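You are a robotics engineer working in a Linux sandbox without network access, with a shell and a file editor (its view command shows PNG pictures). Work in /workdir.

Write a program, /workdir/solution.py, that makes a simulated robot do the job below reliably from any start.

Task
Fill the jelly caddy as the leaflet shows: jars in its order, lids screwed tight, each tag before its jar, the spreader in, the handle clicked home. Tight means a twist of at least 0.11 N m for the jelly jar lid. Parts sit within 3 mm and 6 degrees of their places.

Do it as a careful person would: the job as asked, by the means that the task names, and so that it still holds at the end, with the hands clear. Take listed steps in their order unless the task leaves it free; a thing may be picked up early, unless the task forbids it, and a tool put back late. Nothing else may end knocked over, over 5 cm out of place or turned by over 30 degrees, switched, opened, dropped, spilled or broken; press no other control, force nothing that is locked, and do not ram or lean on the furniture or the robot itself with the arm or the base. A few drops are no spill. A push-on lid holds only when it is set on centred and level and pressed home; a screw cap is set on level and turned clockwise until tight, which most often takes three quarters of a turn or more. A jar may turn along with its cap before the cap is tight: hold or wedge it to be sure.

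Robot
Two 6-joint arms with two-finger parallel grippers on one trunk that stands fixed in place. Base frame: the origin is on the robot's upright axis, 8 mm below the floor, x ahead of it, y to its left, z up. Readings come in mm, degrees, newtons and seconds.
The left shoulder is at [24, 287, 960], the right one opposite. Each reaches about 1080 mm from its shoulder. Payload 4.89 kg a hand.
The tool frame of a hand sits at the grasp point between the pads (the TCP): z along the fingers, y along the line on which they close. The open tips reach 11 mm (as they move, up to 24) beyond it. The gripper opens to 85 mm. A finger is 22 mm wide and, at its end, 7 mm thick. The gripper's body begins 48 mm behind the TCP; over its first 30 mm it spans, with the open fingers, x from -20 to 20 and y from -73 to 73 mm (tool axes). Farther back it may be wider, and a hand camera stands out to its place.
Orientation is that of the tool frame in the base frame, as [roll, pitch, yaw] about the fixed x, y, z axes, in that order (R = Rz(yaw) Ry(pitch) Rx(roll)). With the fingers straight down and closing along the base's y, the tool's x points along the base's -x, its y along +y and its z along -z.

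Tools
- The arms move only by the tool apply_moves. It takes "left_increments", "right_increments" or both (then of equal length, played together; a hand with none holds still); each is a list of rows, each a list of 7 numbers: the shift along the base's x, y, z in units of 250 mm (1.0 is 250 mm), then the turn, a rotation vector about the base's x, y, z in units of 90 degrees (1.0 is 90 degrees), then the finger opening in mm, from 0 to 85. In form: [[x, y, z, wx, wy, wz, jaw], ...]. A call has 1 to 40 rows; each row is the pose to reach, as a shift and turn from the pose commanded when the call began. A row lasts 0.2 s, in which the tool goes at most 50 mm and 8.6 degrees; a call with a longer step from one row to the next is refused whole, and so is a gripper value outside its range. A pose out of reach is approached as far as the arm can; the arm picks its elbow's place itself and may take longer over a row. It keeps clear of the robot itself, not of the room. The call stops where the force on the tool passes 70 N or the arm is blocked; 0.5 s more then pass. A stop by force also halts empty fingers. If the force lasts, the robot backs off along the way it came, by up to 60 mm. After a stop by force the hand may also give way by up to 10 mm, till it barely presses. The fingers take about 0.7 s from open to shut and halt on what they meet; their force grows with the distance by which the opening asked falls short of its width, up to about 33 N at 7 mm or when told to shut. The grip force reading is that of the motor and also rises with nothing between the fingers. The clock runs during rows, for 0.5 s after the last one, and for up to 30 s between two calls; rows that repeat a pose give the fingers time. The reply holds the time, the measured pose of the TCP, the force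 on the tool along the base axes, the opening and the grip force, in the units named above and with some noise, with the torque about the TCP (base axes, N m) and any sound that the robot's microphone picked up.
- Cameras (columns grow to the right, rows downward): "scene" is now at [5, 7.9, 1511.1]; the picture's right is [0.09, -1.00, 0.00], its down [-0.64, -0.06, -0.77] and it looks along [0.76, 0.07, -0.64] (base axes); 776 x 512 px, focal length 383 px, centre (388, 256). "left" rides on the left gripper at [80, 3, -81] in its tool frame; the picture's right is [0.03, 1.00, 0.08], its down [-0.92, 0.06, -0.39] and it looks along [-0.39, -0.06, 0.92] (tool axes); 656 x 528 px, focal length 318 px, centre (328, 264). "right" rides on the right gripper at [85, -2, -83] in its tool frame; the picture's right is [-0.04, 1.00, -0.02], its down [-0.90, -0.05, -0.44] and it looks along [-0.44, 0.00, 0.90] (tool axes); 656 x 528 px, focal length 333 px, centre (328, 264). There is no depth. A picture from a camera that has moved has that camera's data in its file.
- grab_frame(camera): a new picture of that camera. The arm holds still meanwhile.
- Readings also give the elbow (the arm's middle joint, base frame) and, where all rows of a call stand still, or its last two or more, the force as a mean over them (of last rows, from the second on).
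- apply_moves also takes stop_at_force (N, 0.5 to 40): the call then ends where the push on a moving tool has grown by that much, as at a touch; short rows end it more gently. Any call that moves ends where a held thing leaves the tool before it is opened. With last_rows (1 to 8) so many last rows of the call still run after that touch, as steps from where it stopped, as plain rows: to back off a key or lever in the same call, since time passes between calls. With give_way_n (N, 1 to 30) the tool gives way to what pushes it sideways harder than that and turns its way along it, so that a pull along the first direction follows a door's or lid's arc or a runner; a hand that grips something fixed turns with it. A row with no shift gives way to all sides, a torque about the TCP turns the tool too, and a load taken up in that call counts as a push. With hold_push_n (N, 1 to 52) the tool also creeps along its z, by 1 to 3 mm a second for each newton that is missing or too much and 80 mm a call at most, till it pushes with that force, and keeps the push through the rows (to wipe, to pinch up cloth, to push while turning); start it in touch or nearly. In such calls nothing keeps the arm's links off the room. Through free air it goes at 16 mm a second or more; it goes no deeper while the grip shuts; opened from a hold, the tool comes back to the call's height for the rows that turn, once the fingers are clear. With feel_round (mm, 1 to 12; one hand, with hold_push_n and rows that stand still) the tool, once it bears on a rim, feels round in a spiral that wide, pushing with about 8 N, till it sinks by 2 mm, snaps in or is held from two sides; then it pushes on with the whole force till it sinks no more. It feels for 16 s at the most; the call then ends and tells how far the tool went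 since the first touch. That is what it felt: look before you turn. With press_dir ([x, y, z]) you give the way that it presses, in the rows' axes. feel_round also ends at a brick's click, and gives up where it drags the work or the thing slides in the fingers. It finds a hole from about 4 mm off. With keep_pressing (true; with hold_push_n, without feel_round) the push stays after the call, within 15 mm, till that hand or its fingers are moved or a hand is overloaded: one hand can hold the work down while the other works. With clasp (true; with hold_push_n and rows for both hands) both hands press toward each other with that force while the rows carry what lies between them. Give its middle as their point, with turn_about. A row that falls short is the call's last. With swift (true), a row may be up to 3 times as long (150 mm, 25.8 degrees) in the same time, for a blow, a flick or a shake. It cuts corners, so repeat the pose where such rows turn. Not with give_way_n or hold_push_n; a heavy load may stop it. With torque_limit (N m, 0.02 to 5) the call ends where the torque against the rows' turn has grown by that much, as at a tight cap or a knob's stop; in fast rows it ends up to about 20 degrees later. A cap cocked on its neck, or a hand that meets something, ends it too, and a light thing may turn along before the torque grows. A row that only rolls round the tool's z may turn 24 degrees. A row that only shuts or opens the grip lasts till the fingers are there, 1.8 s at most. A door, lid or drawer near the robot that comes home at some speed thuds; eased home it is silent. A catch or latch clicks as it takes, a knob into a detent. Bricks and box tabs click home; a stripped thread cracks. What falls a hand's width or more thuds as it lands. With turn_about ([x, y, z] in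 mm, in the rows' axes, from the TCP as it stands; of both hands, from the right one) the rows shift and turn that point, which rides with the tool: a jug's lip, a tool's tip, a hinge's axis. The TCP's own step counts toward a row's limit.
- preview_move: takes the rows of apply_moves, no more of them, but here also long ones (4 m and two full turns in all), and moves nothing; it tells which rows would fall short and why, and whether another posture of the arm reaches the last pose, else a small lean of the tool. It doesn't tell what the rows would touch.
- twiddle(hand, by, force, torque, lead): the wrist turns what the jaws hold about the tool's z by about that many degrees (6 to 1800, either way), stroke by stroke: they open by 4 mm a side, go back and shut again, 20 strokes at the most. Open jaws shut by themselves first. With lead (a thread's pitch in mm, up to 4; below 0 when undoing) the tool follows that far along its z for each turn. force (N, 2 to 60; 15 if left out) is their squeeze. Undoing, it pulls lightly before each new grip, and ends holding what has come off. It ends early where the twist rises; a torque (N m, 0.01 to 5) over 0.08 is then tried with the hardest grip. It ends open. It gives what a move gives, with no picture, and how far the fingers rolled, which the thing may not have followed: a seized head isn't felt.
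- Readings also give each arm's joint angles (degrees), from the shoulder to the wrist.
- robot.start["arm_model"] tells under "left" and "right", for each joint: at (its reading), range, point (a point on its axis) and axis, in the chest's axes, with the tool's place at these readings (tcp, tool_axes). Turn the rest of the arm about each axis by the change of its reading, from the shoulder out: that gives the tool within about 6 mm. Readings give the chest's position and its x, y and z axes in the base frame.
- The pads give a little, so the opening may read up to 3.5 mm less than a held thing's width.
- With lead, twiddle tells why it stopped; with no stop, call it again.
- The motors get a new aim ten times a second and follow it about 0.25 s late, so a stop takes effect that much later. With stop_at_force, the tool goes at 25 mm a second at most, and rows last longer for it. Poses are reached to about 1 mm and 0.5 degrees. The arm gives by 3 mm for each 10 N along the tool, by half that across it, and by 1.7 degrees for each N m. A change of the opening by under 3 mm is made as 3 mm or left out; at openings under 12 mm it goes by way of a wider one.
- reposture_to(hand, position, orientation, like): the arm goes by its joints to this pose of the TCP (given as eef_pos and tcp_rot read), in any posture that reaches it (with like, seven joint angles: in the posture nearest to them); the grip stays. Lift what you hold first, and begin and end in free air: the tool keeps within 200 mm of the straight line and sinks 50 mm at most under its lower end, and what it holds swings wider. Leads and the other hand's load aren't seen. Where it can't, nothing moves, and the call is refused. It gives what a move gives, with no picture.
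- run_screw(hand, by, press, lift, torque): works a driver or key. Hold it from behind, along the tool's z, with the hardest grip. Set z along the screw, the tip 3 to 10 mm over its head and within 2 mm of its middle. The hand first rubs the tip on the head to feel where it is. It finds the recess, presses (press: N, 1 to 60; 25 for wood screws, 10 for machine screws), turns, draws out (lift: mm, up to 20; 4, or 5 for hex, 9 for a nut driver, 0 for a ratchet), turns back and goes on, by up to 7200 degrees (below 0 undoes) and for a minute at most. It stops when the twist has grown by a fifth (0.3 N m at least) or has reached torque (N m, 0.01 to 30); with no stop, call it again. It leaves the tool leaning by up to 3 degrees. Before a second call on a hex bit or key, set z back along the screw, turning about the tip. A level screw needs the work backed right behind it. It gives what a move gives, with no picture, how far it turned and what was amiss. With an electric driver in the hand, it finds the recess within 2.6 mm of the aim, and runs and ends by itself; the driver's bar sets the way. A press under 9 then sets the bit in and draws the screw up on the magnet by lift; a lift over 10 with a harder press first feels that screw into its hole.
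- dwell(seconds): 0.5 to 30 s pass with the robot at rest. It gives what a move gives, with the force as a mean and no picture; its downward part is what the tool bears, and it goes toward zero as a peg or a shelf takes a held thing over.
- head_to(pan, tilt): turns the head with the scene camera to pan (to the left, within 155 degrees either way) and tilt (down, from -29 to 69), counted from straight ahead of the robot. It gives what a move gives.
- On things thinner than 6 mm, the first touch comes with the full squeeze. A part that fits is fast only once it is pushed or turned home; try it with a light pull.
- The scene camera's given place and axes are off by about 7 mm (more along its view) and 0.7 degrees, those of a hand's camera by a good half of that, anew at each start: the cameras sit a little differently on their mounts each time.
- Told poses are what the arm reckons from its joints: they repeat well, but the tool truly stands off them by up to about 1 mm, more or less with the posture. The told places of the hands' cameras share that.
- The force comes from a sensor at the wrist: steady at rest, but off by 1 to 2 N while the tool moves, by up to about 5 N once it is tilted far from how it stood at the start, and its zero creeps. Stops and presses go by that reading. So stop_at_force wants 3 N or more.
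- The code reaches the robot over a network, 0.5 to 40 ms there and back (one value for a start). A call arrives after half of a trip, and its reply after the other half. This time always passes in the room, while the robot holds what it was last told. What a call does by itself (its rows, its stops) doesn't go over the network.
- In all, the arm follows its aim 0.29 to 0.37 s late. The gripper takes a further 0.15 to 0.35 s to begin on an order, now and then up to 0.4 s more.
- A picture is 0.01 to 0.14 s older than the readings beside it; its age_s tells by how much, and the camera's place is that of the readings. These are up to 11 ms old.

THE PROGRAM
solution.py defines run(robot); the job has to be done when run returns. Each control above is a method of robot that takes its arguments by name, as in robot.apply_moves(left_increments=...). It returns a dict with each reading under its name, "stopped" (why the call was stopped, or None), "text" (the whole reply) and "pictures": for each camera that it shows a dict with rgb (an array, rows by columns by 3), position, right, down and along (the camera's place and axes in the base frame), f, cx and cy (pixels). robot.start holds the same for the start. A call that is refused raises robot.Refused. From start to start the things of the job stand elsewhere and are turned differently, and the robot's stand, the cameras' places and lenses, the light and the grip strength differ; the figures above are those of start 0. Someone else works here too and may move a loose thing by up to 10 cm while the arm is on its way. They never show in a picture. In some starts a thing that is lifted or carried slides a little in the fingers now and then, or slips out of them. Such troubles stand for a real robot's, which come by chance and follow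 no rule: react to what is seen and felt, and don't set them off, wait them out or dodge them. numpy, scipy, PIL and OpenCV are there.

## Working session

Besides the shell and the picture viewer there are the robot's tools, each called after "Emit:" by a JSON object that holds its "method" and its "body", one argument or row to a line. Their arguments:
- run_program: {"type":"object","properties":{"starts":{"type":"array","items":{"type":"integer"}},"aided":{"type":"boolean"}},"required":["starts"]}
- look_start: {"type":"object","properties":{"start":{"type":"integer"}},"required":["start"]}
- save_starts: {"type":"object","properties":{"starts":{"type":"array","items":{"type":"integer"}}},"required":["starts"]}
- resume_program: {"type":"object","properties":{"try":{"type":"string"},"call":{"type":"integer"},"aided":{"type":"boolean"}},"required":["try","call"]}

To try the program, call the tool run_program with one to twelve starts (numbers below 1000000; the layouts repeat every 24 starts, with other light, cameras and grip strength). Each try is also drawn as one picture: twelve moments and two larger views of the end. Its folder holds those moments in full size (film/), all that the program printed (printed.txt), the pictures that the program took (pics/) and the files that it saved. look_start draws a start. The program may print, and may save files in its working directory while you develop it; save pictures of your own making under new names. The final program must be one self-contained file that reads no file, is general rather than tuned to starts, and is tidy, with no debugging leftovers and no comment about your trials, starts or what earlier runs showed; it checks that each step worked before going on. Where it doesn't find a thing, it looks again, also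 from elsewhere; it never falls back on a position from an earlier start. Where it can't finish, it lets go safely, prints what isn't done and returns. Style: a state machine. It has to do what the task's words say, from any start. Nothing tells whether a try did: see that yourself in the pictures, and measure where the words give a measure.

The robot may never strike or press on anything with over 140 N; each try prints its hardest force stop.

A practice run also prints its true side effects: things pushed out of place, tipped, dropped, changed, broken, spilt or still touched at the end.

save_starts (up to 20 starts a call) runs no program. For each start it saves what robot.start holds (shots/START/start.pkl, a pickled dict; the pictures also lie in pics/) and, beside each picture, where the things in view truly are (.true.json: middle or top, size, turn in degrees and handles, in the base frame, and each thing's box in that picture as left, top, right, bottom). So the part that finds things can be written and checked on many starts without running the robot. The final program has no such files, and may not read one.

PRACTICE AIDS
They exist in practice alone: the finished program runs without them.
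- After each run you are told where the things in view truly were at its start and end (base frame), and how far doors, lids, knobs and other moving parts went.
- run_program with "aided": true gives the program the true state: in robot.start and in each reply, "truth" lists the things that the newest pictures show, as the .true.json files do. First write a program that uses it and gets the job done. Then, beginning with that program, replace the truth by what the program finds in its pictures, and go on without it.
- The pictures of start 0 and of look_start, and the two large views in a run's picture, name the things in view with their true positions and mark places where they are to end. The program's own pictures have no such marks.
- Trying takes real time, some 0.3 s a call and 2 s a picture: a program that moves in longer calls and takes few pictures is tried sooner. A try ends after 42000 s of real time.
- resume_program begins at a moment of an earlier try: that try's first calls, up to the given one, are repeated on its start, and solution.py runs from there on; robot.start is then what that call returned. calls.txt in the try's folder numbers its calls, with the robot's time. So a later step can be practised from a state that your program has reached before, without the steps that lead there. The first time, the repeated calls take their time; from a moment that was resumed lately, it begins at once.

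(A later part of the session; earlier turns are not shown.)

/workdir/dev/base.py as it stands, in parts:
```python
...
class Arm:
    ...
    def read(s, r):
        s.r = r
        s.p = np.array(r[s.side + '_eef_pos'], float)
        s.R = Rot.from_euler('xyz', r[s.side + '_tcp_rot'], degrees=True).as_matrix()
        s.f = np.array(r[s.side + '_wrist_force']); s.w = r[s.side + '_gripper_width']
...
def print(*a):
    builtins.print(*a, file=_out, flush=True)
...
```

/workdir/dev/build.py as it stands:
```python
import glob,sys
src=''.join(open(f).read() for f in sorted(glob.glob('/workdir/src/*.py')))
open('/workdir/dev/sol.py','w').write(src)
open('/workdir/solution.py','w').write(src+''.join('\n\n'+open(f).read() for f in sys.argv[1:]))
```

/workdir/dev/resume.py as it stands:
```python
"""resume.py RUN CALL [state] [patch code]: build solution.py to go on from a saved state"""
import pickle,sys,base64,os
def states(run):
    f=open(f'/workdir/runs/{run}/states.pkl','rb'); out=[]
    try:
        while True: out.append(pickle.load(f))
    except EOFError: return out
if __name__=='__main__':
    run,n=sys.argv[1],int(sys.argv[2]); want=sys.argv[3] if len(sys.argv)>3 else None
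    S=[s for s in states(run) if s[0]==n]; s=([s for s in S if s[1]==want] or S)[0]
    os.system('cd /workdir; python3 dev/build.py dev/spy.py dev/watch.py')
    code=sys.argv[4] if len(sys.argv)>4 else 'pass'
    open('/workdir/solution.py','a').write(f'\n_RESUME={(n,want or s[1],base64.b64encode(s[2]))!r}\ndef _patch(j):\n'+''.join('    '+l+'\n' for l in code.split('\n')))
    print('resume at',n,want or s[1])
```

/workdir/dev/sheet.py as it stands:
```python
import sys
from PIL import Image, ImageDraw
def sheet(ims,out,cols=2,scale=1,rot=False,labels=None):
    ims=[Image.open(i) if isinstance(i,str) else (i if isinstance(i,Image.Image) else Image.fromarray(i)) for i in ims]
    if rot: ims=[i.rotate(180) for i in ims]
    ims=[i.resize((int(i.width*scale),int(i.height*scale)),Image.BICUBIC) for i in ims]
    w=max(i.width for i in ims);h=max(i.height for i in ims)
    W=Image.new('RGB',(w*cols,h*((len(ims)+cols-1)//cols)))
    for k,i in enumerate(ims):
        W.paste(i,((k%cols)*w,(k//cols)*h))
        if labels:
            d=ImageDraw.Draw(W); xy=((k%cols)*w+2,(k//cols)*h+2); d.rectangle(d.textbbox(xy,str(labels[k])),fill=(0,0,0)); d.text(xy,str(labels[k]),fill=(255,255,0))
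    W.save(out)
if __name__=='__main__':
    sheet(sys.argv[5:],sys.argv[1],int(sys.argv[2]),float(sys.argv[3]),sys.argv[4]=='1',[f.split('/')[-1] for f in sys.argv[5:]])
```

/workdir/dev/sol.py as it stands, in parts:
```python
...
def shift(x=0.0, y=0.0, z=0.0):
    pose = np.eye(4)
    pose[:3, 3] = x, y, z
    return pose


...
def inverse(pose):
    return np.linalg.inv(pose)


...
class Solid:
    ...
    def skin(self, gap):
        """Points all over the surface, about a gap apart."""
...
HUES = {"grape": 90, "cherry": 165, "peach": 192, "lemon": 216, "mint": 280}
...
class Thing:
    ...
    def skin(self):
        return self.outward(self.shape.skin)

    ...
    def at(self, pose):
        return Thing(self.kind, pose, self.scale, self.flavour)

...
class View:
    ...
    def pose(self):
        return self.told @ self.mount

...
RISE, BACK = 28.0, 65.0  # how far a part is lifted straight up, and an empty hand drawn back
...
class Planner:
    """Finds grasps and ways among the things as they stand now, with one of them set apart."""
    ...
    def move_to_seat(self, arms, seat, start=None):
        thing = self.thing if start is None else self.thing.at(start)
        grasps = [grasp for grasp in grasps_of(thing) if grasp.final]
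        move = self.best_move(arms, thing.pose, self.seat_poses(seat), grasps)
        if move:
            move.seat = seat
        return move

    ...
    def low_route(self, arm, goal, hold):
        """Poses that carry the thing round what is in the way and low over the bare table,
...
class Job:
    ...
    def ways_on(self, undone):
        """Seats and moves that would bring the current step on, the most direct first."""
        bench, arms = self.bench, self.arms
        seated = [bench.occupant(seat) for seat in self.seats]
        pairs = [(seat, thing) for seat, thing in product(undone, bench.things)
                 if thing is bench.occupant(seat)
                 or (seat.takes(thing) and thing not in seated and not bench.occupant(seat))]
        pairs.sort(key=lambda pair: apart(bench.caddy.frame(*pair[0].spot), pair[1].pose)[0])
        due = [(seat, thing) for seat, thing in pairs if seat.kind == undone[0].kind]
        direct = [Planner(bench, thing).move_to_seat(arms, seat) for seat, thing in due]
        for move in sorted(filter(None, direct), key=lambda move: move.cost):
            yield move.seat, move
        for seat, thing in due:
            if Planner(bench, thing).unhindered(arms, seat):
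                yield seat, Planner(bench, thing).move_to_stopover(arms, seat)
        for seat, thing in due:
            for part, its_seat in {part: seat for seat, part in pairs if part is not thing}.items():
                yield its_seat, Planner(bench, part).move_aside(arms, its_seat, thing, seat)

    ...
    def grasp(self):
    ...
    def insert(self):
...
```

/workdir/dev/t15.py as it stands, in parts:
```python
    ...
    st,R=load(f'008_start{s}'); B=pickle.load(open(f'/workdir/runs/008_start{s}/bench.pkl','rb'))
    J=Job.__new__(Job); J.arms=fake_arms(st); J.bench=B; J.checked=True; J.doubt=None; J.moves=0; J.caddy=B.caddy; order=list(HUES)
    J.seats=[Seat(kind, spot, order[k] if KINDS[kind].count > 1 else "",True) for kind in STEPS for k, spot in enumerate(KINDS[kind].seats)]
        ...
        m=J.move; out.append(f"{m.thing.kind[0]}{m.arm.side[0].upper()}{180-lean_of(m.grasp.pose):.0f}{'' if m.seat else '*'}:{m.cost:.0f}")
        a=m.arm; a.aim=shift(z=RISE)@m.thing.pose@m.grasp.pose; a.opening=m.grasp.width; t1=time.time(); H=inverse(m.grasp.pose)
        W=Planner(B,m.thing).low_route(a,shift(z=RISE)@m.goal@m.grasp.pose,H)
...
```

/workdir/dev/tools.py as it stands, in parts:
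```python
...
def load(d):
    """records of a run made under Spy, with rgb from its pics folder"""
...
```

```bash
cd /workdir && cat src/10_geometry.py src/50_arm.py
```

```text
"""Fill the jelly caddy as its leaflet shows: tags, jars, lids, spreader, handle.

Lengths are in mm, angles in degrees and poses are 4 x 4 matrices in the base frame.
"""
from contextlib import suppress
from dataclasses import dataclass, field, replace
from enum import Enum, auto
from functools import lru_cache
from itertools import islice, product

import cv2
import numpy as np
from scipy.ndimage import gaussian_filter1d, maximum_filter1d
from scipy.optimize import least_squares
from scipy.spatial import ConvexHull, KDTree
from scipy.spatial.distance import cdist
from scipy.spatial.transform import Rotation

UP = np.array([0.0, 0.0, 1.0])


class Trouble(Exception):
    """A step did not work."""


# ---------------------------------------------------------------- geometry

def shift(x=0.0, y=0.0, z=0.0):
    pose = np.eye(4)
    pose[:3, 3] = x, y, z
    return pose


def turn(x=0.0, y=0.0, z=0.0):
    pose = np.eye(4)
    pose[:3, :3] = cv2.Rodrigues(np.radians([x, y, z]))[0]
    return pose


def twist(step):
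    return shift(*step[:3]) @ turn(*step[3:6])


def untwist(pose):
    return np.r_[pose[:3, 3], Rotation.from_matrix(pose[:3, :3]).as_rotvec(degrees=True)]


def inverse(pose):
    return np.linalg.inv(pose)


def carry(pose, points):
    return np.asarray(points, float) @ pose[:3, :3].T + pose[:3, 3]


def unit(vectors):
    return vectors / np.maximum(np.linalg.norm(vectors, axis=-1, keepdims=True), 1e-9)


def yaw_of(pose):
    return float(np.degrees(np.arctan2(pose[1, 0], pose[0, 0])))


def lean_of(pose):
    return float(np.degrees(np.arccos(np.clip(pose[2, 2], -1, 1))))


def apart(a, b):
    """The distance and the angle between two poses."""
    step = untwist(inverse(a) @ b)
    return np.linalg.norm(step[:3]), np.linalg.norm(step[3:])


def rectangle(half_x, half_y, x=0.0, y=0.0):
    return np.array([[-1, -1], [1, -1], [1, 1], [-1, 1]]) * [half_x, half_y] + [x, y]


def polygon(radius, corners, x=0.0, y=0.0):
    angles = (np.arange(corners) + 0.5) * 2 * np.pi / corners
    return radius * np.c_[np.cos(angles), np.sin(angles)] + [x, y]


def at_height(outline, z):
    return np.c_[outline, np.full(len(outline), z)]


def spaced(a, b, gap):
    """Points along a line, about a gap apart and short of its ends."""
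    count = max(1, round(np.linalg.norm(b - a) / gap))
    return a + (b - a) * ((np.arange(count) + 0.5) / count)[:, None]


class Solid:
    """A convex body, given by its corners."""

    def __init__(self, corners):
        self.corners = np.asarray(corners, float)
        self.hull = ConvexHull(self.corners)
        self.planes = np.unique(self.hull.equations.round(5) + 0.0, axis=0)

    def heights(self, points):
        return points @ self.planes[:, :3].T + self.planes[:, 3]

    def distance(self, points):
        return self.heights(points).max(axis=1)

    def hides(self, points, eye, grow):
        """Which of the points the body, grown a little, hides from the eye."""
        near, far = self.heights(points) - grow, self.heights(eye) - grow
        cut = near / np.where(near == far, 1e-9, near - far)
        enters = np.where(near > far, cut, 0).max(axis=1)
        leaves = np.where(near < far, cut, 1).min(axis=1)
        return enters < leaves

    def edges(self):
        """Each edge's two ends and the normals of the faces that meet in it."""
        hull = self.hull
        for face, neighbours in enumerate(hull.neighbors):
            for k, other in enumerate(neighbours):
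                first, second = hull.equations[[face, other], :3]
                if other > face and first @ second < 0.99999:
                    yield *self.corners[np.delete(hull.simplices[face], k)], first, second

    def skin(self, gap):
        """Points all over the surface, about a gap apart."""
        points = []
        for a, b, c in self.corners[self.hull.simplices]:
            count = int(np.linalg.norm([a - b, b - c, c - a], axis=1).max() / gap) + 2
            u, v = np.mgrid[0:1:count * 1j, 0:1:count * 1j].reshape(2, -1, 1)
            points.append((a + u * (b - a) + v * (c - a))[(u + v)[:, 0] < 1.001])
        points = np.concatenate([self.corners, *points])
        return points[np.unique(np.round(points / gap), axis=0, return_index=True)[1]]


def prism(outline, low, high, axes="xyz"):
    """An outline drawn out from low to high; axes names its two axes and then the third."""
    corners = np.r_[at_height(outline, low), at_height(outline, high)]
    return Solid(corners[:, [axes.index(axis) for axis in "xyz"]])


def box(xs, ys, zs):
    return Solid(list(product(xs, ys, zs)))


# ---------------------------------------------------------------- one arm

WIDE_OPEN = 85.0
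LONGEST_ROW = 48.0, 8.3
STIFFNESS = 2.0  # newtons for each mm that the arm gives
LONGEST_STRETCH, ROLL_LIMIT = 809.0, 168.0
UPPER_ARM, FOREARM, WRIST_OFFSET, WRIST_LINK, TOOL_LENGTH = 425.0, 392.0, 134.0, 100.0, 242.1


class Arm:
    """An arm with its gripper and camera."""

    def __init__(self, robot, side):
        self.robot, self.side = robot, side
        self.sign = 1 if side == "left" else -1
        start = robot.start
        self.base = np.add(start["chest position"], start["arm_model"][side]["point"][0])
        self.mount = np.eye(4)
        self.heard = set()
        self.note(start)
        self.aim, self.jaw = self.pose, min(self.opening, WIDE_OPEN)
        self.camera = inverse(self.pose) @ View(start["pictures"][side], self.mount).told

    def note(self, reply):
        self.reply = reply
        self.heard.update(sound for sound in ("snap", "click") if sound in reply["text"])
        self.pose = shift(*reply[f"{self.side}_eef_pos"])
        self.pose[:3, :3] = Rotation.from_euler("xyz", reply[f"{self.side}_tcp_rot"],
                                                degrees=True).as_matrix()
        self.opening = reply[f"{self.side}_gripper_width"]
        self.force = np.array(reply[f"{self.side}_wrist_force"])
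        self.torque = np.array(reply[f"{self.side}_torque"])

    @property
    def roll(self):
        return self.posture(self.aim)[1]

    def wrist(self, pose):
        """For a tool pose: the wrist's three joints from the tool on, as seen from the base."""
        along = pose[:3, 2]
        last = pose[:3, 3] - TOOL_LENGTH * along - self.base
        radius = max(np.hypot(last[0], last[1]), WRIST_OFFSET)
        swing = np.arctan2(last[1], last[0]) + self.sign * np.arcsin(WRIST_OFFSET / radius)
        cos, sin = np.cos(swing), np.sin(swing)
        link = np.array([-along[2] * cos, -along[2] * sin, along[0] * cos + along[1] * sin])
        middle = last - WRIST_LINK * unit(link)
        return last, middle, middle + self.sign * WRIST_OFFSET * np.array([-sin, cos, 0])

    def posture(self, pose):
        """For a tool pose: the span from shoulder to wrist, the last joint's angle, and the
        sine of the tool's lean out of the arm's plane."""
        last, middle, first = self.wrist(pose)
        x, y, _ = (last - middle) @ pose[:3, :3]
        return (np.linalg.norm(first), np.degrees(np.arctan2(y, -x)),
                abs((first - middle) @ pose[:3, 2]) / WRIST_OFFSET)

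    def spine(self, pose):
        """Points along the middle of the wrist and the forearm."""
        last, middle, first = self.wrist(pose)
        span = np.linalg.norm(first)
        ahead = (span ** 2 + UPPER_ARM ** 2 - FOREARM ** 2) / (2 * span)
        above = np.sqrt(max(UPPER_ARM ** 2 - ahead ** 2, 0))
        elbow = ahead * unit(first) + above * unit(np.cross(np.cross(first, UP), first))
        return self.base + np.r_[[last, middle], np.linspace(first, elbow, 5)]

    def reaches(self, pose, spare=0.0):
        stretch, roll, lean = self.posture(pose)
        return (260 < stretch < LONGEST_STRETCH - spare and abs(roll) < ROLL_LIMIT - spare
                and lean < 0.85)

    def rolled(self, pose, roll):
        """The pose turned about the tool's axis so that the last joint stands at roll."""
        return pose @ turn(z=roll - self.posture(pose)[1])

    def drawn_in(self, pose, spare=0.0):
        """The pose, moved level toward the shoulder as far as the reach demands."""
        inward = unit((self.base - pose[:3, 3]) * [1, 1, 0])
        for _ in range(8):
            excess = self.posture(pose)[0] - LONGEST_STRETCH + spare
            if excess < 0:
                break
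            pose = shift(*(inward * (excess + 0.5))) @ pose
        return pose

    def pointing(self, position, yaw=0.0, tilt=0.0):
        """A tool pose with the fingers down, or tilted toward the heading yaw."""
        return shift(*position) @ turn(z=yaw) @ turn(y=180 - tilt)

    def watching(self, point, yaw, tilt, distance):
        """A tool pose from which the camera has a point in view, clear of the fingers."""
        spot = self.camera[:3, 3] + distance * unit(np.array([-0.17, 0, 1]))
        return self.pointing(point, yaw, tilt) @ shift(*-spot)

    def line(self, start, goal, step):
        """Poses from start to goal, with the wrist turning the way that its joint allows."""
        first, last = self.posture(start)[1], self.posture(goal)[1]
        axis = np.cross(start[:3, 2], goal[:3, 2])
        swing = np.degrees(np.arctan2(np.linalg.norm(axis), start[:3, 2] @ goal[:3, 2]))
        way = goal[:3, 3] - start[:3, 3]
        length = np.linalg.norm(way)
        turning = np.hypot(abs(last - first) + length / 7, swing)
        count = int(max(length / step, turning / 7.5)) + 1
        poses = [start]
        for part in np.arange(1, count + 1) / count:
            pose = turn(*(unit(axis) * swing * part)) @ start
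            pose[:3, 3] = start[:3, 3] + way * part
            pose = self.rolled(self.drawn_in(pose), first + (last - first) * part)
            rows = int(np.max(np.divide(apart(poses[-1], pose), LONGEST_ROW))) + 1
            leg = untwist(inverse(poses[-1]) @ pose)
            poses += [poses[-1] @ twist(leg * row / rows) for row in range(1, rows + 1)]
        return poses[1:]

    def play(self, poses, **options):
        """Send poses as rows; tells why the move was stopped, if it was."""
        for first in range(0, len(poses), 40):
            batch, rows = poses[first:first + 40], []
            for pose in batch:
                rotation = Rotation.from_matrix(pose[:3, :3] @ self.aim[:3, :3].T)
                row = np.r_[(pose - self.aim)[:3, 3] / 250, rotation.as_rotvec(degrees=True) / 90,
                            self.jaw]
                rows.append(row.tolist())
            self.note(self.robot.apply_moves(**{f"{self.side}_increments": rows}, **options))
            self.aim = self.commanded(batch[-1], options.get("hold_push_n", 0))
            if self.reply["stopped"]:
                return self.reply["stopped"]
        return None

    def commanded(self, asked, push):
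        """The pose from which the next rows count."""
        error = untwist(inverse(asked) @ self.pose)
        if push and not self.reply["stopped"]:
            return shift(z=-push / STIFFNESS) @ self.pose
        if self.reply["stopped"] or np.abs(error).max() > 4:
            return self.pose
        if np.linalg.norm(self.force) > 6:
            return asked
        return asked @ twist(error * (1.0 if np.abs(error).max() > 1.6 else 0.3))

    def follow(self, poses):
        stopped = self.play(poses)
        if stopped or apart(self.pose, poses[-1])[0] > 10:
            raise Trouble(f"the {self.side} arm did not arrive: {stopped or 'it fell short'}")

    def move(self, goal, step=12.0, **options):
        return self.play([*self.line(self.aim, goal, step), self.drawn_in(goal)], **options)

    def steer(self, goal, step=12.0, **options):
        """Move by as much as the measured pose is off the goal."""
        return self.move(goal @ inverse(self.pose) @ self.aim, step, **options)

    def grip(self, opening):
        self.jaw = opening
        self.play([self.aim])

    def look(self, *beside):
        """A new picture, with the other arms that may show in it."""
        hands = [(self.pose, finger_solids(round(self.opening)))]
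        hands += [(arm.pose, finger_solids(round(arm.opening)) + WRIST_SOLIDS) for arm in beside]
        return View(self.robot.grab_frame(camera=self.side)["pictures"][self.side], self.mount, hands)
```

```bash
cd /workdir && python3 dev/build.py && cat > /tmp/prof.py <<'E'
import sys,signal,cProfile,pstats,runpy
sys.path.insert(0,'/workdir/dev')
T=int(sys.argv[1]); sys.argv=sys.argv[2:]
def h(*a): raise KeyboardInterrupt
signal.signal(signal.SIGALRM,h); signal.alarm(T)
p=cProfile.Profile()
try: p.runcall(runpy.run_path,sys.argv[0],run_name='__main__')
except KeyboardInterrupt: print('timeout')
import io; s=io.StringIO(); pstats.Stats(p,stream=s).strip_dirs().sort_stats('cumtime').print_stats('sol.py',22); print('\n'.join(l[:110] for l in s.getvalue().splitlines()[6:]))
E
cd dev && OMP_NUM_THREADS=1 timeout 100 python3 -u /tmp/prof.py 60 t15.py 24
```

```text
timeout
   ncalls  tottime  percall  cumtime  percall filename:lineno(function)
       11    0.000    0.000   55.750    5.068 sol.py:1777(choose)
       21    0.003    0.000   55.748    2.655 sol.py:1794(ways_on)
       33    0.002    0.000   55.653    1.686 sol.py:1461(move_to_seat)
       33    0.137    0.004   54.911    1.664 sol.py:1418(best_move)
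     4554    0.262    0.000   53.843    0.012 sol.py:1396(strain)
    24904    0.481    0.000   51.938    0.002 sol.py:1383(gap)
    49861   14.314    0.000   31.317    0.001 sol.py:1332(hand_gap)
    24904    0.592    0.000    7.777    0.000 sol.py:1131(spine)
   598328    0.490    0.000    6.588    0.000 sol.py:1339(<genexpr>)
   552022    0.424    0.000    5.651    0.000 sol.py:104(distance)
    24892    0.407    0.000    3.211    0.000 sol.py:1343(load_gap)
       10    0.233    0.023    2.718    0.272 sol.py:1543(low_route)
    72492    1.320    0.000    2.467    0.000 sol.py:1112(wrist)
   552022    2.442    0.000    2.442    0.000 sol.py:101(heights)
    47588    0.558    0.000    2.177    0.000 sol.py:1123(posture)
   142640    0.573    0.000    1.785    0.000 sol.py:56(unit)
    24912    0.046    0.000    1.622    0.000 sol.py:339(distance)
    24920    0.190    0.000    1.411    0.000 sol.py:196(distance)
    49806    0.084    0.000    1.368    0.000 sol.py:394(lowest)
        1    0.001    0.001    1.312    1.312 sol.py:1(<module>)
    27486    0.042    0.000    1.229    0.000 sol.py:1140(reaches)
   298836    0.632    0.000    1.176    0.000 sol.py:395(<genexpr>)
```

```bash
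cd /workdir && cat > /tmp/e.py <<'E'
import sys; sys.path.insert(0,'dev'); from ed import *
sub('70','''        direct = [Planner(bench, thing).move_to_seat(arms, seat) for seat, thing in due]
        for move in sorted(filter(None, direct), key=lambda move: move.cost):
''','''        direct = (Planner(bench, thing).move_to_seat(arms, seat) for seat, thing in due)
        for move in sorted(islice(filter(None, direct), len(HUES)), key=lambda move: move.cost):
''')
E
python3 /tmp/e.py && python3 dev/build.py && cd dev && (OMP_NUM_THREADS=1 timeout 500 python3 -u t15.py 24 7 > /tmp/a.txt 2>&1 & OMP_NUM_THREADS=1 timeout 500 python3 -u t15.py 1 11 > /tmp/b.txt 2>&1; wait; cat /tmp/a.txt /tmp/b.txt)
```

```text
24 tR0:37/54 tR0:38/36 tR0:NONE tR10:NONE tR0:18/40 jL0:11/56 jL10:40/54 jL0:13/56 jL10:36/54 jL20:NONE lR0:13/92 lL0:24/92 lR0:30/92 lR0:26/92 lL10*:20/28 lL0:23/92 sR0:38/36 hL22:13/36 196s
7 tR0:NONE tR0:NONE tR10:NONE tR0:NONE tR0:44/36 jR0:25/58 jL20:31/39 jR10:32/55 jL20:21/41 jL50*:26/28 jL0:NONE lR0:15/95 lR0:23/95 lR0:30/95 lL0:19/95 lR10*:36/28 lR0:22/95 sR0:NONE hR20:11/48 242s
1 tR0:29/36 tR0:NONE tR0:NONE tR0:25/36 tR0:22/36 jL0:25/36 jL0:23/36 jL0:22/36 jL10:36/36 jL0:32/36 lR0:27/95 lL0:21/95 lR0:32/95 lL0:32/95 hL20*:19/28 lR20*:26/28 lR0:29/95 sR0:30/36 hL0:17/36 230s
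```

```bash
cd /workdir && cat src/45_bench.py
```

```text
# ---------------------------------------------------------------- what stands where

WORK_AREA = np.array([(430, -850), (1270, 850)])
ROUGH_TABLE_HEIGHT = 730.0  # only a first guess for the search; the height is then measured
POOR_FIT, GOOD_FIT, FINE_FIT, SURE_FIT = 0.3, 0.45, 0.55, 0.68


def best_of(thing, poses, views, scopes, others=()):
    """Fit a thing from several poses and leave it at the best; tells how good that is."""
    outcomes = [(0.0, thing.pose)]
    for pose in poses:
        thing.move_to(pose)
        support = [fit(thing, views, scope, others) for scope in scopes][-1]
        outcomes.append((support, thing.pose))
    support, pose = max(outcomes, key=lambda outcome: outcome[0])
    thing.move_to(pose)
    return support


def closest_views(thing, views, count=6):
    views = sorted(views, key=lambda view: (not view.sees(thing.middle[None])[0],
                                            np.linalg.norm(view.eye - thing.middle)))
    return views[:count]


@dataclass(eq=False)
class Seat:
    """A part's place in the caddy."""

    kind: str
    spot: tuple
    flavour: str
    fastened: bool
    turned: float = 0.0  # how far a lid has been screwed on

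    def __str__(self):
        return f"the {self.flavour} {self.kind}".replace("  ", " ")

    def takes(self, thing):
        return thing.kind == self.kind and thing.flavour in ("", self.flavour)


class Bench:
    """What is known of the table and the things on it."""

    def __init__(self, caddy, leaflet):
        self.caddy, self.leaflet = caddy, leaflet
        self.table, self.scale = caddy.pose[2, 3], caddy.scale
        self.things = [caddy, leaflet]
        self.stocked = False  # whether the whole kit has been seen once
        self.clutter = np.zeros((0, 3))
        self.ground = np.zeros((0, 2))  # spots that have borne a thing

    def all(self, *kinds):
        return [thing for thing in self.things if thing.kind in kinds]

    def missing(self):
        return [kind for kind in KINDS if len(self.all(kind)) < KINDS[kind].count]

    def remove(self, thing):
        self.things = [other for other in self.things if other is not thing]
        for host in self.things:
            host.guests = [guest for guest in host.guests if guest is not thing]

    def add(self, thing):
        self.remove(thing)
        for host in self.all("caddy", "holder"):
            if host.distance(at_height(thing.pose[None, :2, 3], self.table + 5))[0] < 0:
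                host.guests.append(thing)
        self.things.append(thing)

    def occupant(self, seat):
        """The right part, if it stands in a seat."""
        for thing in filter(seat.takes, self.caddy.guests):
            off = self.caddy.inward(thing.pose[:3, 3]) - seat.spot
            if np.hypot(*off[:2]) < 3 and off[2] < 7 and lean_of(thing.pose) < 8:
                return thing
        return None

    def track(self, thing, views, scope):
        """Bring a thing's pose up to date; tells whether it is still about where it was."""
        before = thing.pose
        if fit(thing, closest_views(thing, views), scope, self.things) > GOOD_FIT:
            return True
        thing.move_to(before)
        return False

    def confirm(self, thing, views):
        """Tells whether a thing is seen where it is thought to be; a lid stands for its jar."""
        pose, mouth = thing.pose, thing.outward([(0, 0, JAR_TOP)])
        if thing.kind == "jar" and any(lid.distance(mouth)[0] < 0 for lid in self.all("lid")):
            return True
        seen = self.track(thing, views, (2, 2, 2, 0.5, 0.5, 1))
        thing.move_to(pose)
        return seen

    def check(self, view):
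        """Make sure that the loose things of which there is a good view are still in place."""
        for thing in self.all("caddy", "holder", "handle", "jar", "lid"):
            others = [other for other in self.things if other is not thing]
            if (thing not in self.caddy.guests and np.linalg.norm(view.eye - thing.middle) < 520
                    and view.sees(thing.skin, others).mean() > 0.8
                    and fit(thing.at(thing.pose), [view], (4, 4, 2, 0, 0, 1), others) < POOR_FIT):
                raise Trouble(f"{thing} is no longer where it was")

    def take_stock(self, views):
        """Check all known things against views of the whole table, and search for the rest."""
        if not self.track(self.caddy, views, (6, 6, 0, 0, 0, 2)):
            self.find_caddy(views)
        for thing in self.all(*KINDS.keys() - {"caddy", "leaflet"}):
            if not (self.confirm(thing, views) if thing in self.caddy.guests
                    else self.track(thing, views, (4, 4, 0, 0, 0, 4))):
                self.remove(thing)
        for kind in self.missing():
            guesses = self.in_sockets(kind, views) + self.on_table(kind, views)
            if self.stocked and kind == "handle":
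                guesses += self.on_table(kind, views, -93) + self.on_table(kind, views, 93)
            elif self.stocked and kind != "holder":
                guesses += self.fallen(kind, views)
            self.admit(guesses, views)
        for kind in ("tag", "jar"):
            self.tell_flavours(self.all(kind), views)
        if not self.missing():
            self.stocked = True
            corners = np.concatenate([thing.outward(thing.shape.corners) for thing in self.things])
            self.ground = np.r_[self.ground, corners[corners[:, 2] < self.table + 5, :2]]
            self.find_clutter(views)

    def tell_flavours(self, parts, views):
        new = [part for part in parts if not part.flavour]
        tints = [tint_of(part, closest_views(part, views, 8), self.things) for part in new]
        lacking = [flavour for flavour in HUES if all(part.flavour != flavour for part in parts)]
        for part, flavour in zip(new, flavours_of(tints, lacking) or ()):
            part.flavour = flavour
        for part in new:
            if not part.flavour:
                self.remove(part)

    def find_caddy(self, views):
        sought = self.caddy.at(shift(z=self.table))
        poses = candidates(sought, views, WORK_AREA, self.table + CADDY_TOP * self.scale, 3, [])
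        poses += [pose @ turn(z=180) for pose in poses]
        if best_of(self.caddy, poses, views, [(8, 8, 0, 0, 0, 2)], self.caddy.guests) < GOOD_FIT:
            raise Trouble("the caddy is not to be seen")

    def support(self, guess, views, scope):
        return fit(guess, closest_views(guess, views), scope, self.things,
                   shift(*guess.middle) @ turn(z=yaw_of(guess.pose)))

    def guesses(self, kind, poses, views, scope):
        """Things fitted from some poses, each with how well the views bear it out."""
        things = [Thing(kind, pose, self.scale) for pose in poses]
        return [(self.support(thing, views, scope), thing) for thing in things]

    def in_sockets(self, kind, views):
        holders = self.all("holder") if kind in ("tag", "spreader") else []
        slots = [holder.frame(*slot, HOLDER_FLOOR) for holder in holders for slot in HOLDER_SLOTS]
        seats = [self.caddy.frame(*spot) for spot in KINDS[kind].seats]
        return (self.guesses(kind, slots, views, (3, 3, 0, 2, 2, 3))
                + self.guesses(kind, seats, views, (1, 1, 4 * (kind == "lid"), 0, 0, 1)))

    def on_table(self, kind, views, lean=0.0):
        sought = Thing(kind, shift(z=self.table), self.scale)
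        if lean:
            sought.pose = sought.resting(turn(x=lean), self.table)
        level = sought.outward((0, 0, KINDS[kind].level))[2]
        poses = candidates(sought, views, WORK_AREA, level, 2 * KINDS[kind].count + 5, self.things)
        scope = {"handle": (50, 6, 0, 0, 0, 2), "jar": (5, 5, 0, 0, 0, 30)}
        guesses = self.guesses(kind, poses, views, scope.get(kind, (6, 6, 0, 0, 0, 4)))
        return [(support, guess) for support, guess in guesses if self.clearance(guess) > -3]

    def fallen(self, kind, views):
        """Guesses of a part that may lie anyhow, on the table or on other things."""
        edges = {view: stray_edges(view, self.things) for view in views}
        spots = self.grid(80)
        spots = spots[cdist(spots, [view.eye[:2] for view in views]).min(axis=1) < 190]
        points = np.concatenate([at_height(spots, self.table + z) for z in range(3, 95, 10)])
        guesses = []
        for spot in busy_spots(points, edges, self.things, 14):
            sought = Thing(kind, shift(*spot), self.scale)
            near = {view: edges[view] for view in closest_views(sought, views)}
            poses = tumbled_poses(sought, spot, near, self.floor)
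            askew = self.guesses(kind, poses, views, (3, 3, 3, 8, 8, 8))
            poses = [self.settled(guess) for _, guess in askew]
            level = self.guesses(kind, poses, views, (3, 3, 0, 0, 0, 4))
            guesses += [(support - doubt - self.misfit(guess), guess)
                        for doubt, group in ((0.04, askew), (0, level)) for support, guess in group]
            if any(support > SURE_FIT for support, _ in guesses):
                break
        least = GOOD_FIT if kind == "jar" else FINE_FIT
        return [(support, guess) for support, guess in guesses if support > least]

    def misfit(self, guess):
        """What speaks against a thing that floats, or cuts into another."""
        clearance = self.clearance(guess)
        return max(0.0, 0.1 * (clearance - 2.5), 0.012 * (-2 - clearance))

    def floor(self, spots):
        """The height of the table, the tag holder or the caddy at some spots."""
        heights = np.zeros(len(spots))
        for host, top in product(self.all("caddy", "holder"), (CADDY_FLOOR, HOLDER_TOP, CADDY_TOP)):
            heights[host.distance(at_height(spots, self.table + (top - 1) * self.scale)) < 0] = top
        return self.table + heights * self.scale

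    def clearance(self, guess):
        """How far a thing is from touching anything; below zero where it cuts into something."""
        skin = guess.skin
        gaps = [other.distance(skin).min() for other in self.things if other is not self.leaflet]
        return min(skin[:, 2].min() - self.table, *gaps)

    def settled(self, guess):
        """The pose in which a thing lies flat on its lowest face."""
        normals = guess.shape.solids[0].planes[:, :3] @ guess.pose[:3, :3].T
        lowest_face = normals[normals[:, 2].argmin()]
        angle = np.degrees(np.arccos(min(-lowest_face[2], 1)))
        attitude = turn(*(angle * unit(np.cross(UP, lowest_face)))) @ guess.pose
        return shift(*guess.middle[:2]) @ guess.resting(attitude, self.floor(guess.skin[:, :2]).max())

    def admit(self, guesses, views):
        """Take in the best guesses of a kind of part, as far as any is missing."""
        for support, guess in sorted(guesses, key=lambda pair: -pair[0]):
            rivals = [other for other in self.things if other is not self.caddy]
            if (guess.kind in self.missing() and support > 0.75 * GOOD_FIT
                    and all(other.distance(guess.middle[None])[0] > 0 for other in rivals)
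                    and self.support(guess, views, (1, 1, 0, 0, 0, 1)) > GOOD_FIT):
                if self.stocked and upside_down(guess, closest_views(guess, views, 8), self.things):
                    guess.pose = guess.frame(z=2 * guess.shape.middle[2]) @ turn(x=180)
                    self.support(guess, views, (1, 1, 0, 0, 0, 1))
                self.add(guess)

    def grid(self, margin, gap=8):
        """Spots all over the part of the table that is in use."""
        low, high = self.ground.min(axis=0) - margin, self.ground.max(axis=0) + margin
        return np.mgrid[low[0]:high[0]:gap, low[1]:high[1]:gap].reshape(2, -1).T

    def find_clutter(self, views):
        """Dark things that are no part of the kit: what looks dark from all sides."""
        spots = self.grid(150)
        greys = [np.percentile(view.rgb, 60) for view in views]
        layers = []
        for height in range(15, 150, 10):
            points = at_height(spots, self.table + height)
            seen = np.array([view.sees(points, self.things, 4) for view in views])
            dark = np.array([view.colours(points).max(axis=1) < 0.55 * grey
                             for view, grey in zip(views, greys)])
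            layers.append(points[(dark | ~seen).all(axis=0) & (seen.sum(axis=0) > 1)])
            spots = layers[-1][:, :2]
        self.clutter = np.concatenate(layers)
```

```bash
cd /workdir/dev && mkdir -p ../cache && python3 - <<'E'
s=open('t15.py').read()
s=s.replace("        a=m.arm; a.aim","        pickle.dump((B,m),open(f'/workdir/cache/m{s}_{J.moves:02d}.pkl','wb'))\n        a=m.arm; a.aim")
s=s.replace("J.bench=B;","J.bench=B; [setattr(a,'robot',None) for a in J.arms];")
open('t15.py','w').write(s)
E
(OMP_NUM_THREADS=1 timeout 560 python3 -u t15.py 24 7 > /tmp/a.txt 2>&1 & OMP_NUM_THREADS=1 timeout 560 python3 -u t15.py 11 > /tmp/b.txt 2>&1; wait; cat /tmp/a.txt /tmp/b.txt)
```

```text
24 tR0:37/54 tR0:38/36 tR0:NONE tR10:NONE tR0:18/40 jL0:11/56 jL10:40/54 jL0:13/56 jL10:36/54 jL20:NONE lR0:13/92 lL0:24/92 lR0:30/92 lR0:26/92 lL10*:20/28 lL0:23/92 sR0:38/36 hL22:13/36 198s
7 tR0:NONE tR0:NONE tR10:NONE tR0:NONE tR0:44/36 jR0:25/58 jL20:31/39 jR10:32/55 jL20:21/41 jL50*:26/28 jL0:NONE lR0:15/95 lR0:23/95 lR0:30/95 lL0:19/95 lR10*:36/28 lR0:22/95 sR0:NONE hR20:11/48 287s
```

```bash
cd /workdir && cat src/20_parts.py
```

```text
# ---------------------------------------------------------------- the parts of the kit
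# Sizes are nominal; the kit's own scale is measured on the caddy. Each part's origin is
# the middle of its foot.

HUES = {"grape": 90, "cherry": 165, "peach": 192, "lemon": 216, "mint": 280}
PITCH = 65.0
CADDY_HALF, CADDY_TOP, CADDY_FLOOR = (186.4, 47.8), 21.0, 8.0
POCKET_Y, SLOT_Y, MORTISE_X, SPREADER_HOLE = 2.9, -38.2, 173.0, (97.5, 40.2)
HOLDER_HALF, HOLDER_TOP, HOLDER_FLOOR = (90.5, 40.5), 15.8, 6.0
HOLDER_SLOTS = [(x, y) for y in (-21.7, 21.7) for x in (-57.2, 0.0, 57.2)]
TAG_LENGTH, TAG_THICKNESS, TAG_TOP = 42.0, 4.9, 34.3
JAR_FLATS, JAR_CORNERS, JAR_SHOULDER, JAR_TOP = 44.0, 50.8, 43.5, 61.0
NECK_RADIUS, JELLY_RADIUS, JELLY_TOP = 18.5, 15.5, 56.0
LID_RADIUS, LID_TOP, LID_DROP, THREAD_PITCH = 20.6, 11.4, 4.2, 4.0
SPREADER_THICKNESS, SPREADER_TOP = 5.6, 87.2
BAR_RADIUS, BAR_HEIGHT, HANDLE_TOP = 8.5, 114.0, 129.5
LEAFLET_HALF, LEAFLET_LENGTH, LEAFLET_FACE = 211.0, 304.0, shift(z=2.5) @ turn(x=60)
DRAWN_TAGS = np.linspace((-85.5, 205, 0), (-25.5, 197, 0), 5)
DRAWN_JARS = np.linspace((19, 204, 0), (79, 195.5, 0), 5)


def marking(outline, height, dark=False, facing=0, normal=UP):
    """Lines on a level face; with facing, only those that face toward (1) or from (-1) the eye."""
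    ring = at_height(outline, height)
    return [(a, b, normal, facing * np.cross(unit(b - a), UP) if facing else normal, True, dark, False)
            for a, b in zip(ring, np.roll(ring, -1, axis=0))]


class Shape:
    """Convex solids and markings, with the edge points that a camera can see of them.

    Plain solids take up room but show no edge of their own; hollows are open at the top.
    """

    def __init__(self, solids, markings=(), plain=(), hollows=(), gap=2.5):
        self.solids, self.hollows = [*solids, *plain], hollows
        lines = [(*edge, edge[2] @ edge[3] < 0.7, False, True)
                 for solid in solids for edge in solid.edges()]
        lines += [line for group in markings for line in group]
        rows = np.array([[*point, *unit(b - a), *first, *second, *flags]
                         for a, b, first, second, *flags in lines for point in spaced(a, b, gap)])
        self.points, self.tangents, self.first, self.second = np.split(rows[:, :12], 4, axis=1)
        self.sharp, self.dark, self.bodily = rows[:, 12:].T > 0
        self.corners = np.concatenate([solid.corners for solid in self.solids])
        self.middle = (self.corners.min(axis=0) + self.corners.max(axis=0)) / 2
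        self.radius = np.linalg.norm(self.corners - self.middle, axis=1).max()
        spread = self.points.var(axis=0)
        self.gyration = np.sqrt(spread.sum() - spread)
        skin = np.concatenate([solid.skin(6) for solid in (*self.solids, *hollows)])
        self.skin = skin[self.distance(skin) < 0.1]

    def distance(self, points):
        outside = np.min([solid.distance(points) for solid in self.solids], axis=0)
        return np.max([outside, *(-hollow.distance(points) for hollow in self.hollows)], axis=0)

    def hides(self, points, eye, grow):
        hidden = np.any([solid.hides(points, eye, grow) for solid in self.solids], axis=0)
        for hollow in self.hollows:
            rise = (self.corners[:, 2].max() - points[:, 2:]) / (eye[2] - points[:, 2:])
            mouth = points + rise * (eye - points)
            hidden &= np.maximum(hollow.distance(points), hollow.distance(mouth)) > -1
        return hidden

    def shown(self, eye):
        """Which edge points show from an eye that is given in the shape's own frame."""
        sight = unit(eye - self.points)
        first, second = (sight * self.first).sum(axis=1), (sight * self.second).sum(axis=1)
        shown = (self.bodily & (first * second < 0)) | (self.sharp & (first > 0) & (second > 0))
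        for solid in self.solids:
            chosen = shown & self.bodily
            shown[chosen] = ~solid.hides(self.points[chosen], eye, -0.05)
        return shown


def caddy_shape():
    pockets = [polygon(26.0, 6, PITCH * k, POCKET_Y) for k in range(-2, 3)]
    holes = pockets + [rectangle(21.3, 2.7, PITCH * k, SLOT_Y) for k in range(-2, 3)]
    holes += [rectangle(6.0, 19.2, side * MORTISE_X) for side in (-1, 1)]
    holes += [rectangle(5.0, 3.1, *SPREADER_HOLE)]
    return Shape([prism(rectangle(*CADDY_HALF), 0, CADDY_TOP)],
                 [marking(hole, CADDY_TOP, dark=True) for hole in holes],
                 hollows=[prism(pocket, CADDY_FLOOR, 2 * CADDY_TOP) for pocket in pockets], gap=4)


def holder_shape():
    return Shape([prism(rectangle(*HOLDER_HALF), 0, HOLDER_TOP)], gap=4)


def tag_shape():
    return Shape([prism(rectangle(TAG_LENGTH / 2, TAG_THICKNESS / 2), 0, TAG_TOP)], gap=1.6)


def jar_shape():
    mouth, wall = polygon(JELLY_RADIUS, 72), polygon(JAR_CORNERS / 2, 6)
    return Shape([Solid(np.r_[at_height(wall, 3), at_height(wall, 41), at_height(0.75 * wall, 47)])],
                 [marking(mouth, JAR_TOP, facing=1), marking(mouth, JELLY_TOP, facing=-1)],
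                 [prism(0.9 * wall, 0, 3), prism(polygon(NECK_RADIUS, 16), JAR_SHOULDER, JAR_TOP)])


def lid_shape():
    inside = polygon(LID_RADIUS - 1.3, 60)
    return Shape([prism(polygon(LID_RADIUS, 60), 0, LID_TOP)],
                 [marking(inside, 0, facing=1, normal=-UP),
                  marking(inside, LID_TOP - 1.5, facing=-1, normal=-UP)])


def mirrored(half):
    return np.r_[half, np.array(half)[::-1] * [-1, 1]]


def spreader_shape():
    half = SPREADER_THICKNESS / 2
    blade = mirrored([(4.7, 49), (10.4, 62), (11.2, 80), (8, 85.3), (3, SPREADER_TOP)])
    return Shape([prism(rectangle(4.7, half), 0, 49), prism(blade, -half, half, "xzy")], gap=1.8)


def handle_shape():
    post = mirrored([(18.3, 0), (19.1, 13), (13.4, 117), (11.6, 123), (6.7, 128), (1, HANDLE_TOP)])
    solids = [prism(post, x - 5.5, x + 5.5, "yzx") for x in (-MORTISE_X, MORTISE_X)]
    bar = prism(polygon(BAR_RADIUS, 24, 0, BAR_HEIGHT), 5.5 - MORTISE_X, MORTISE_X - 5.5, "yzx")
    return Shape([*solids, bar], gap=4)


def leaflet_shape():
    sheet = at_height(rectangle(LEAFLET_HALF, LEAFLET_LENGTH / 2, 0, LEAFLET_LENGTH / 2), 0)
    board = Solid(carry(LEAFLET_FACE, np.r_[sheet, sheet - UP]))
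    rules = [[(x, 8, 0), (x, 273, 0)] for x in np.linspace(-201, 201, 5)]
    rules += [[(-201, y, 0), (201, y, 0)] for y in np.linspace(8, 273, 3)]
    normal = LEAFLET_FACE[:3, 2]
    return Shape([board], [[(*carry(LEAFLET_FACE, rule), normal, normal, True, False, False)
                            for rule in rules]], gap=10)


@dataclass(frozen=True)
class Kind:
    shape: Shape
    count: int = 1
    symmetry: int = 360  # the least turn after which it is the same
    level: float = 0.0  # the height of the outline by which it is searched
    seats: tuple = ()  # where its foot comes to rest in the caddy, before any fastening
    depth: float = CADDY_TOP - CADDY_FLOOR  # how far it sinks into its seat
    rests: tuple = ((0, 0),)  # the turns about x and y in which it can be left on the table


def row_of_seats(y, z):
    return tuple((PITCH * k, y, z) for k in range(-2, 3))


KINDS = {
    "leaflet": Kind(leaflet_shape()),
    "caddy": Kind(caddy_shape(), 1, 360, CADDY_TOP),
    "holder": Kind(holder_shape(), 1, 180, HOLDER_TOP),
    "spreader": Kind(spreader_shape(), 1, 180, SPREADER_TOP - 2, ((*SPREADER_HOLE, CADDY_FLOOR),),
                     rests=((90, 0),)),
    "tag": Kind(tag_shape(), 5, 180, TAG_TOP, row_of_seats(SLOT_Y, CADDY_FLOOR),
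                rests=((0, 0), (90, 0), (0, 90))),
    "handle": Kind(handle_shape(), 1, 180, BAR_HEIGHT, ((0, 0, CADDY_FLOOR),)),
    "jar": Kind(jar_shape(), 5, 60, JELLY_TOP + 2, row_of_seats(POCKET_Y, CADDY_FLOOR),
                rests=((0, 0), (0, 90))),
    "lid": Kind(lid_shape(), 5, 20, LID_TOP - 1,
                row_of_seats(POCKET_Y, CADDY_FLOOR + JAR_TOP - LID_DROP), LID_DROP,
                rests=((0, 0), (0, 90))),
}


@dataclass(eq=False)
class Thing:
    kind: str
    pose: np.ndarray
    scale: float = 1.0
    flavour: str = ""
    guests: list = field(default_factory=list)  # what stands in it and moves with it

    def __str__(self):
        return f"the {self.flavour} {self.kind}".replace("  ", " ")

    @property
    def shape(self):
        return KINDS[self.kind].shape

    @property
    def middle(self):
        return self.outward(self.shape.middle)

    @property
    def skin(self):
        return self.outward(self.shape.skin)

    def outward(self, points):
        return carry(self.pose, np.asarray(points) * self.scale)

    def inward(self, points):
        return (points - self.pose[:3, 3]) @ self.pose[:3, :3] / self.scale

    def distance(self, points):
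        return self.shape.distance(self.inward(points))

    def hides(self, points, eye, grow=0.0):
        return self.shape.hides(self.inward(points), self.inward(eye), grow)

    def frame(self, x=0.0, y=0.0, z=0.0):
        """The pose of a spot on the thing, given in nominal sizes."""
        return self.pose @ shift(*(np.array([x, y, z]) * self.scale))

    def at(self, pose):
        return Thing(self.kind, pose, self.scale, self.flavour)

    def resting(self, attitude, height):
        """The pose in which the thing lies at a height over the origin, turned as given."""
        turned = self.at(attitude)
        foot = turned.outward(self.shape.corners)[:, 2].min()
        return shift(*-turned.middle[:2], height - foot) @ attitude

    def alike(self, pose):
        """All poses in which the thing is the same as in one."""
        return [pose @ turn(z=yaw) for yaw in range(0, 360, KINDS[self.kind].symmetry)]

    def move_to(self, pose):
        for guest in self.guests:
            guest.pose = pose @ inverse(self.pose) @ guest.pose
        self.pose = pose


# ---------------------------------------------------------------- the hand's own shape

def tip_length(opening):
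    """How far the finger tips reach beyond the TCP."""
    return 10.8 + 0.945 * (np.sqrt(57.15 ** 2 - (opening / 2 - 4.9) ** 2) - 43.0)


@lru_cache(maxsize=None)
def finger_solids(opening):
    half, tip = opening / 2, tip_length(opening)
    elbow = -64 - 0.3 * opening
    solids = [prism(mirrored([(24, -48), (43, -82), (38, -100)]), -19, 19, "yzx")]
    for side in (-1, 1):
        link = np.array([(half + 2, tip - 41), (half + 31, tip - 44), (half + 34, tip - 50),
                         (70, elbow), (66, elbow - 8), (8, -84)]) * [side, 1]
        solids += [box((-11, 11), (side * half, side * (half + 7)), (tip - 8, tip)),
                   box((-11, 11), (side * half, side * (half + 13.5)), (tip - 43, tip - 6)),
                   prism(link, -18, 18, "yzx")]
    return solids


WRIST_SOLIDS = [prism(polygon(43, 8), -300, -96), box((30, 103), (-19, 19), (-128, -80)),
                box((-56, -30), (-19, 19), (-124, -84))]
HAND_SPINE = np.array([(0, 0, -40), (0, 0, -140), (50, 0, -100)])


def lowest(pose, solids):
    return min((solid.corners @ pose[2, :3]).min() for solid in solids) + pose[2, 3]
```

```bash
cd /workdir/dev && ls ../cache | tr '\n' ' ' && cat > t18.py <<'E'
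from tools import *
th=Planner.through
def t2(self,*a,**k):
    r=th(self,*a,**k); Planner.last=r; return r
Planner.through=t2
out=[]
for f in sorted(glob.glob('/workdir/cache/m*.pkl')):
    B,m=pickle.load(open(f,'rb')); a=m.arm; a.aim=shift(z=RISE)@m.thing.pose@m.grasp.pose; a.opening=m.grasp.width; a.jaw=0; H=inverse(m.grasp.pose)
    W=Planner(B,m.thing).low_route(a,shift(z=RISE)@m.goal@m.grasp.pose,H); rows,g=Planner.last
    h=[m.thing.at(w@H).skin[:,2].min()-B.table for w in rows]
    out.append(f'{m.thing.kind[0]}{len(rows)}/{max(h):.0f}/{np.median(h):.0f}/{g.min():.1f}')
    if not W: print(f,m.thing,g.round(0))
print(' '.join(out))
E
OMP_NUM_THREADS=1 python3 t18.py
```

```text
m11_01.pkl m11_02.pkl m11_03.pkl m11_04.pkl m11_05.pkl m11_06.pkl m11_07.pkl m11_08.pkl m11_09.pkl m11_10.pkl m11_11.pkl m11_12.pkl m11_13.pkl m11_14.pkl m11_15.pkl m11_16.pkl m11_17.pkl m11_18.pkl m11_19.pkl m11_20.pkl m11_21.pkl m11_22.pkl m11_23.pkl m11_24.pkl m24_01.pkl m24_02.pkl m24_03.pkl m24_04.pkl m24_05.pkl m24_06.pkl m24_07.pkl m24_08.pkl m24_09.pkl m24_10.pkl m24_11.pkl m24_12.pkl m24_13.pkl m24_14.pkl m24_15.pkl m24_16.pkl m24_17.pkl m24_18.pkl m7_01.pkl m7_02.pkl m7_03.pkl m7_04.pkl m7_05.pkl m7_06.pkl m7_07.pkl m7_08.pkl m7_09.pkl m7_10.pkl m7_11.pkl m7_12.pkl m7_13.pkl m7_14.pkl m7_15.pkl m7_16.pkl m7_17.pkl m7_18.pkl m7_19.pkl /workdir/cache/m11_01.pkl the lemon tag [ 4.  6.  8.  9. 11. 13. 14. 12. 11. 11. 13. 15. 19. 21. 21. 20. 19. 17. 14. 10. 13. 14. 14. 14.  9. 21. 22. 22. 22. 22. 22. 22. 22. 22. 22. 22. 22. 22. 20. 10.  1.  4.
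 15. 15.]
/workdir/cache/m11_02.pkl the mint tag [ 4.  6.  8.  7. 12. 18. 22. 22. 22. 22. 22. 22. 22. 22. 22. 22. 22. 22. 22. 22. 22. 22. 22. 22. 22. 22. 22. 22. 22. 22. 22. 22. 22. 22. 22. 22. 20. 10.  1.  4. 15. 15.]
/workdir/cache/m11_03.pkl the cherry tag [ 4.  6.  8. 10. 12. 12. 22. 22. 22. 22. 22. 22. 22. 22. 22. 22. 22. 22. 22. 22. 22. 22. 22. 22. 22. 22. 22. 22. 22. 22. 22. 22. 22. 21. 12.  1.  4. 15. 15.]
/workdir/cache/m11_05.pkl the grape tag [ 4.  6.  8.  6. 16. 12. 13. 22. 22. 22. 22. 22. 22. 22. 22. 22. 22. 22. 22. 22. 22. 22. 22. 22. 22. 22. 22. 22. 22. 22. 22. 22. 22. 22. 22. 22. 22. 22. 22. 21. 10.  1.
  4. 15. 15.]
/workdir/cache/m7_01.pkl the peach tag [ 4.  7.  5.  0. 11. 14. 13. 14. 22. 22. 22. 22. 22. 22. 22. 22. 22. 22. 22. 22. 22. 22. 22. 22. 22. 22. 22. 22. 18. 19. 17. 20. 20. 21. 22. 22. 22. 22. 22. 20.  8.  1.
  4. 14. 14.]
/workdir/cache/m7_02.pkl the cherry tag [ 4.  6.  8. 10. 12. 13. 14. 14. 14.  9. 15. 20. 22. 22. 22. 22. 22. 22. 22. 21. 21. 21. 21. 20. 20. 20. 22. 22. 22. 22. 22. 22. 22. 22. 22. 22. 22. 20.  9.  1.  4. 14.
 14.]
/workdir/cache/m7_03.pkl the lemon tag [ 4.  6.  8. 16. 22. 22. 22. 22. 22. 22. 22. 19. 22. 22. 22. 22. 22. 22. 22. 22. 22. 22. 22. 22. 22. 20. 19. 18. 19. 20. 21. 22. 22. 21. 18. 15.  9.  1.  4. 14. 14.]
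/workdir/cache/m7_04.pkl the mint tag [ 4.  8. 12. 14. 14. 22. 22. 22. 22. 22. 22. 22. 14.  1.  4. 14. 14.]
/workdir/cache/m7_18.pkl the spreader [ 4.  4. 10. 22. 22. 22. 22. 22. 22. 22. 22. 22. 22. 22. 22. 22. 22. 22. 22. 22. 22. 22. 22. 22. 22. 22. 22. 22. 16. 12. 15. 20. 17. 17. 17.  9.  1.  4. 14. 14.]
t44/36/21/1.5 t42/36/20/1.5 t39/36/20/1.5 t36/36/20/4.0 t45/36/20/1.5 j43/54/20/3.2 j25/36/20/4.0 j22/56/36/8.0 j39/54/20/4.7 j20/83/57/10.3 l14/93/61/5.0 l32/93/20/3.9 l29/93/31/4.0 l18/93/43/2.3 h20/64/36/12.4 l35/28/20/16.4 l3/28/28/22.0 l3/28/28/22.0 l3/28/28/22.0 l3/28/28/22.0 l3/28/28/22.0 l3/28/28/22.0 l3/28/28/22.0 l3/28/28/22.0 t37/54/32/1.7 t38/36/20/1.7 t35/36/20/1.7 t38/36/20/4.1 t18/40/30/4.1 j11/56/45/8.1 j40/54/20/5.5 j13/56/40/8.1 j36/54/20/5.5 j48/36/21/4.1 l13/92/65/4.8 l24/92/20/4.1 l30/92/20/4.1 l26/92/32/4.1 l20/28/20/10.3 l23/92/21/3.8 s38/36/20/2.3 h13/36/35/4.1 t45/36/20/0.3 t43/36/20/1.2 t41/36/20/1.3 t17/36/20/1.2 t44/36/20/3.9 j25/58/20/5.8 j31/39/30/1.6 j32/55/25/3.5 j21/41/32/1.6 j26/28/20/3.1 j18/36/25/3.9 l15/95/58/3.9 l23/95/20/2.5 l30/95/20/2.8 l19/95/54/3.9 l36/28/20/12.0 l22/95/25/2.1 s40/36/20/1.2 h11/48/36/7.8
```

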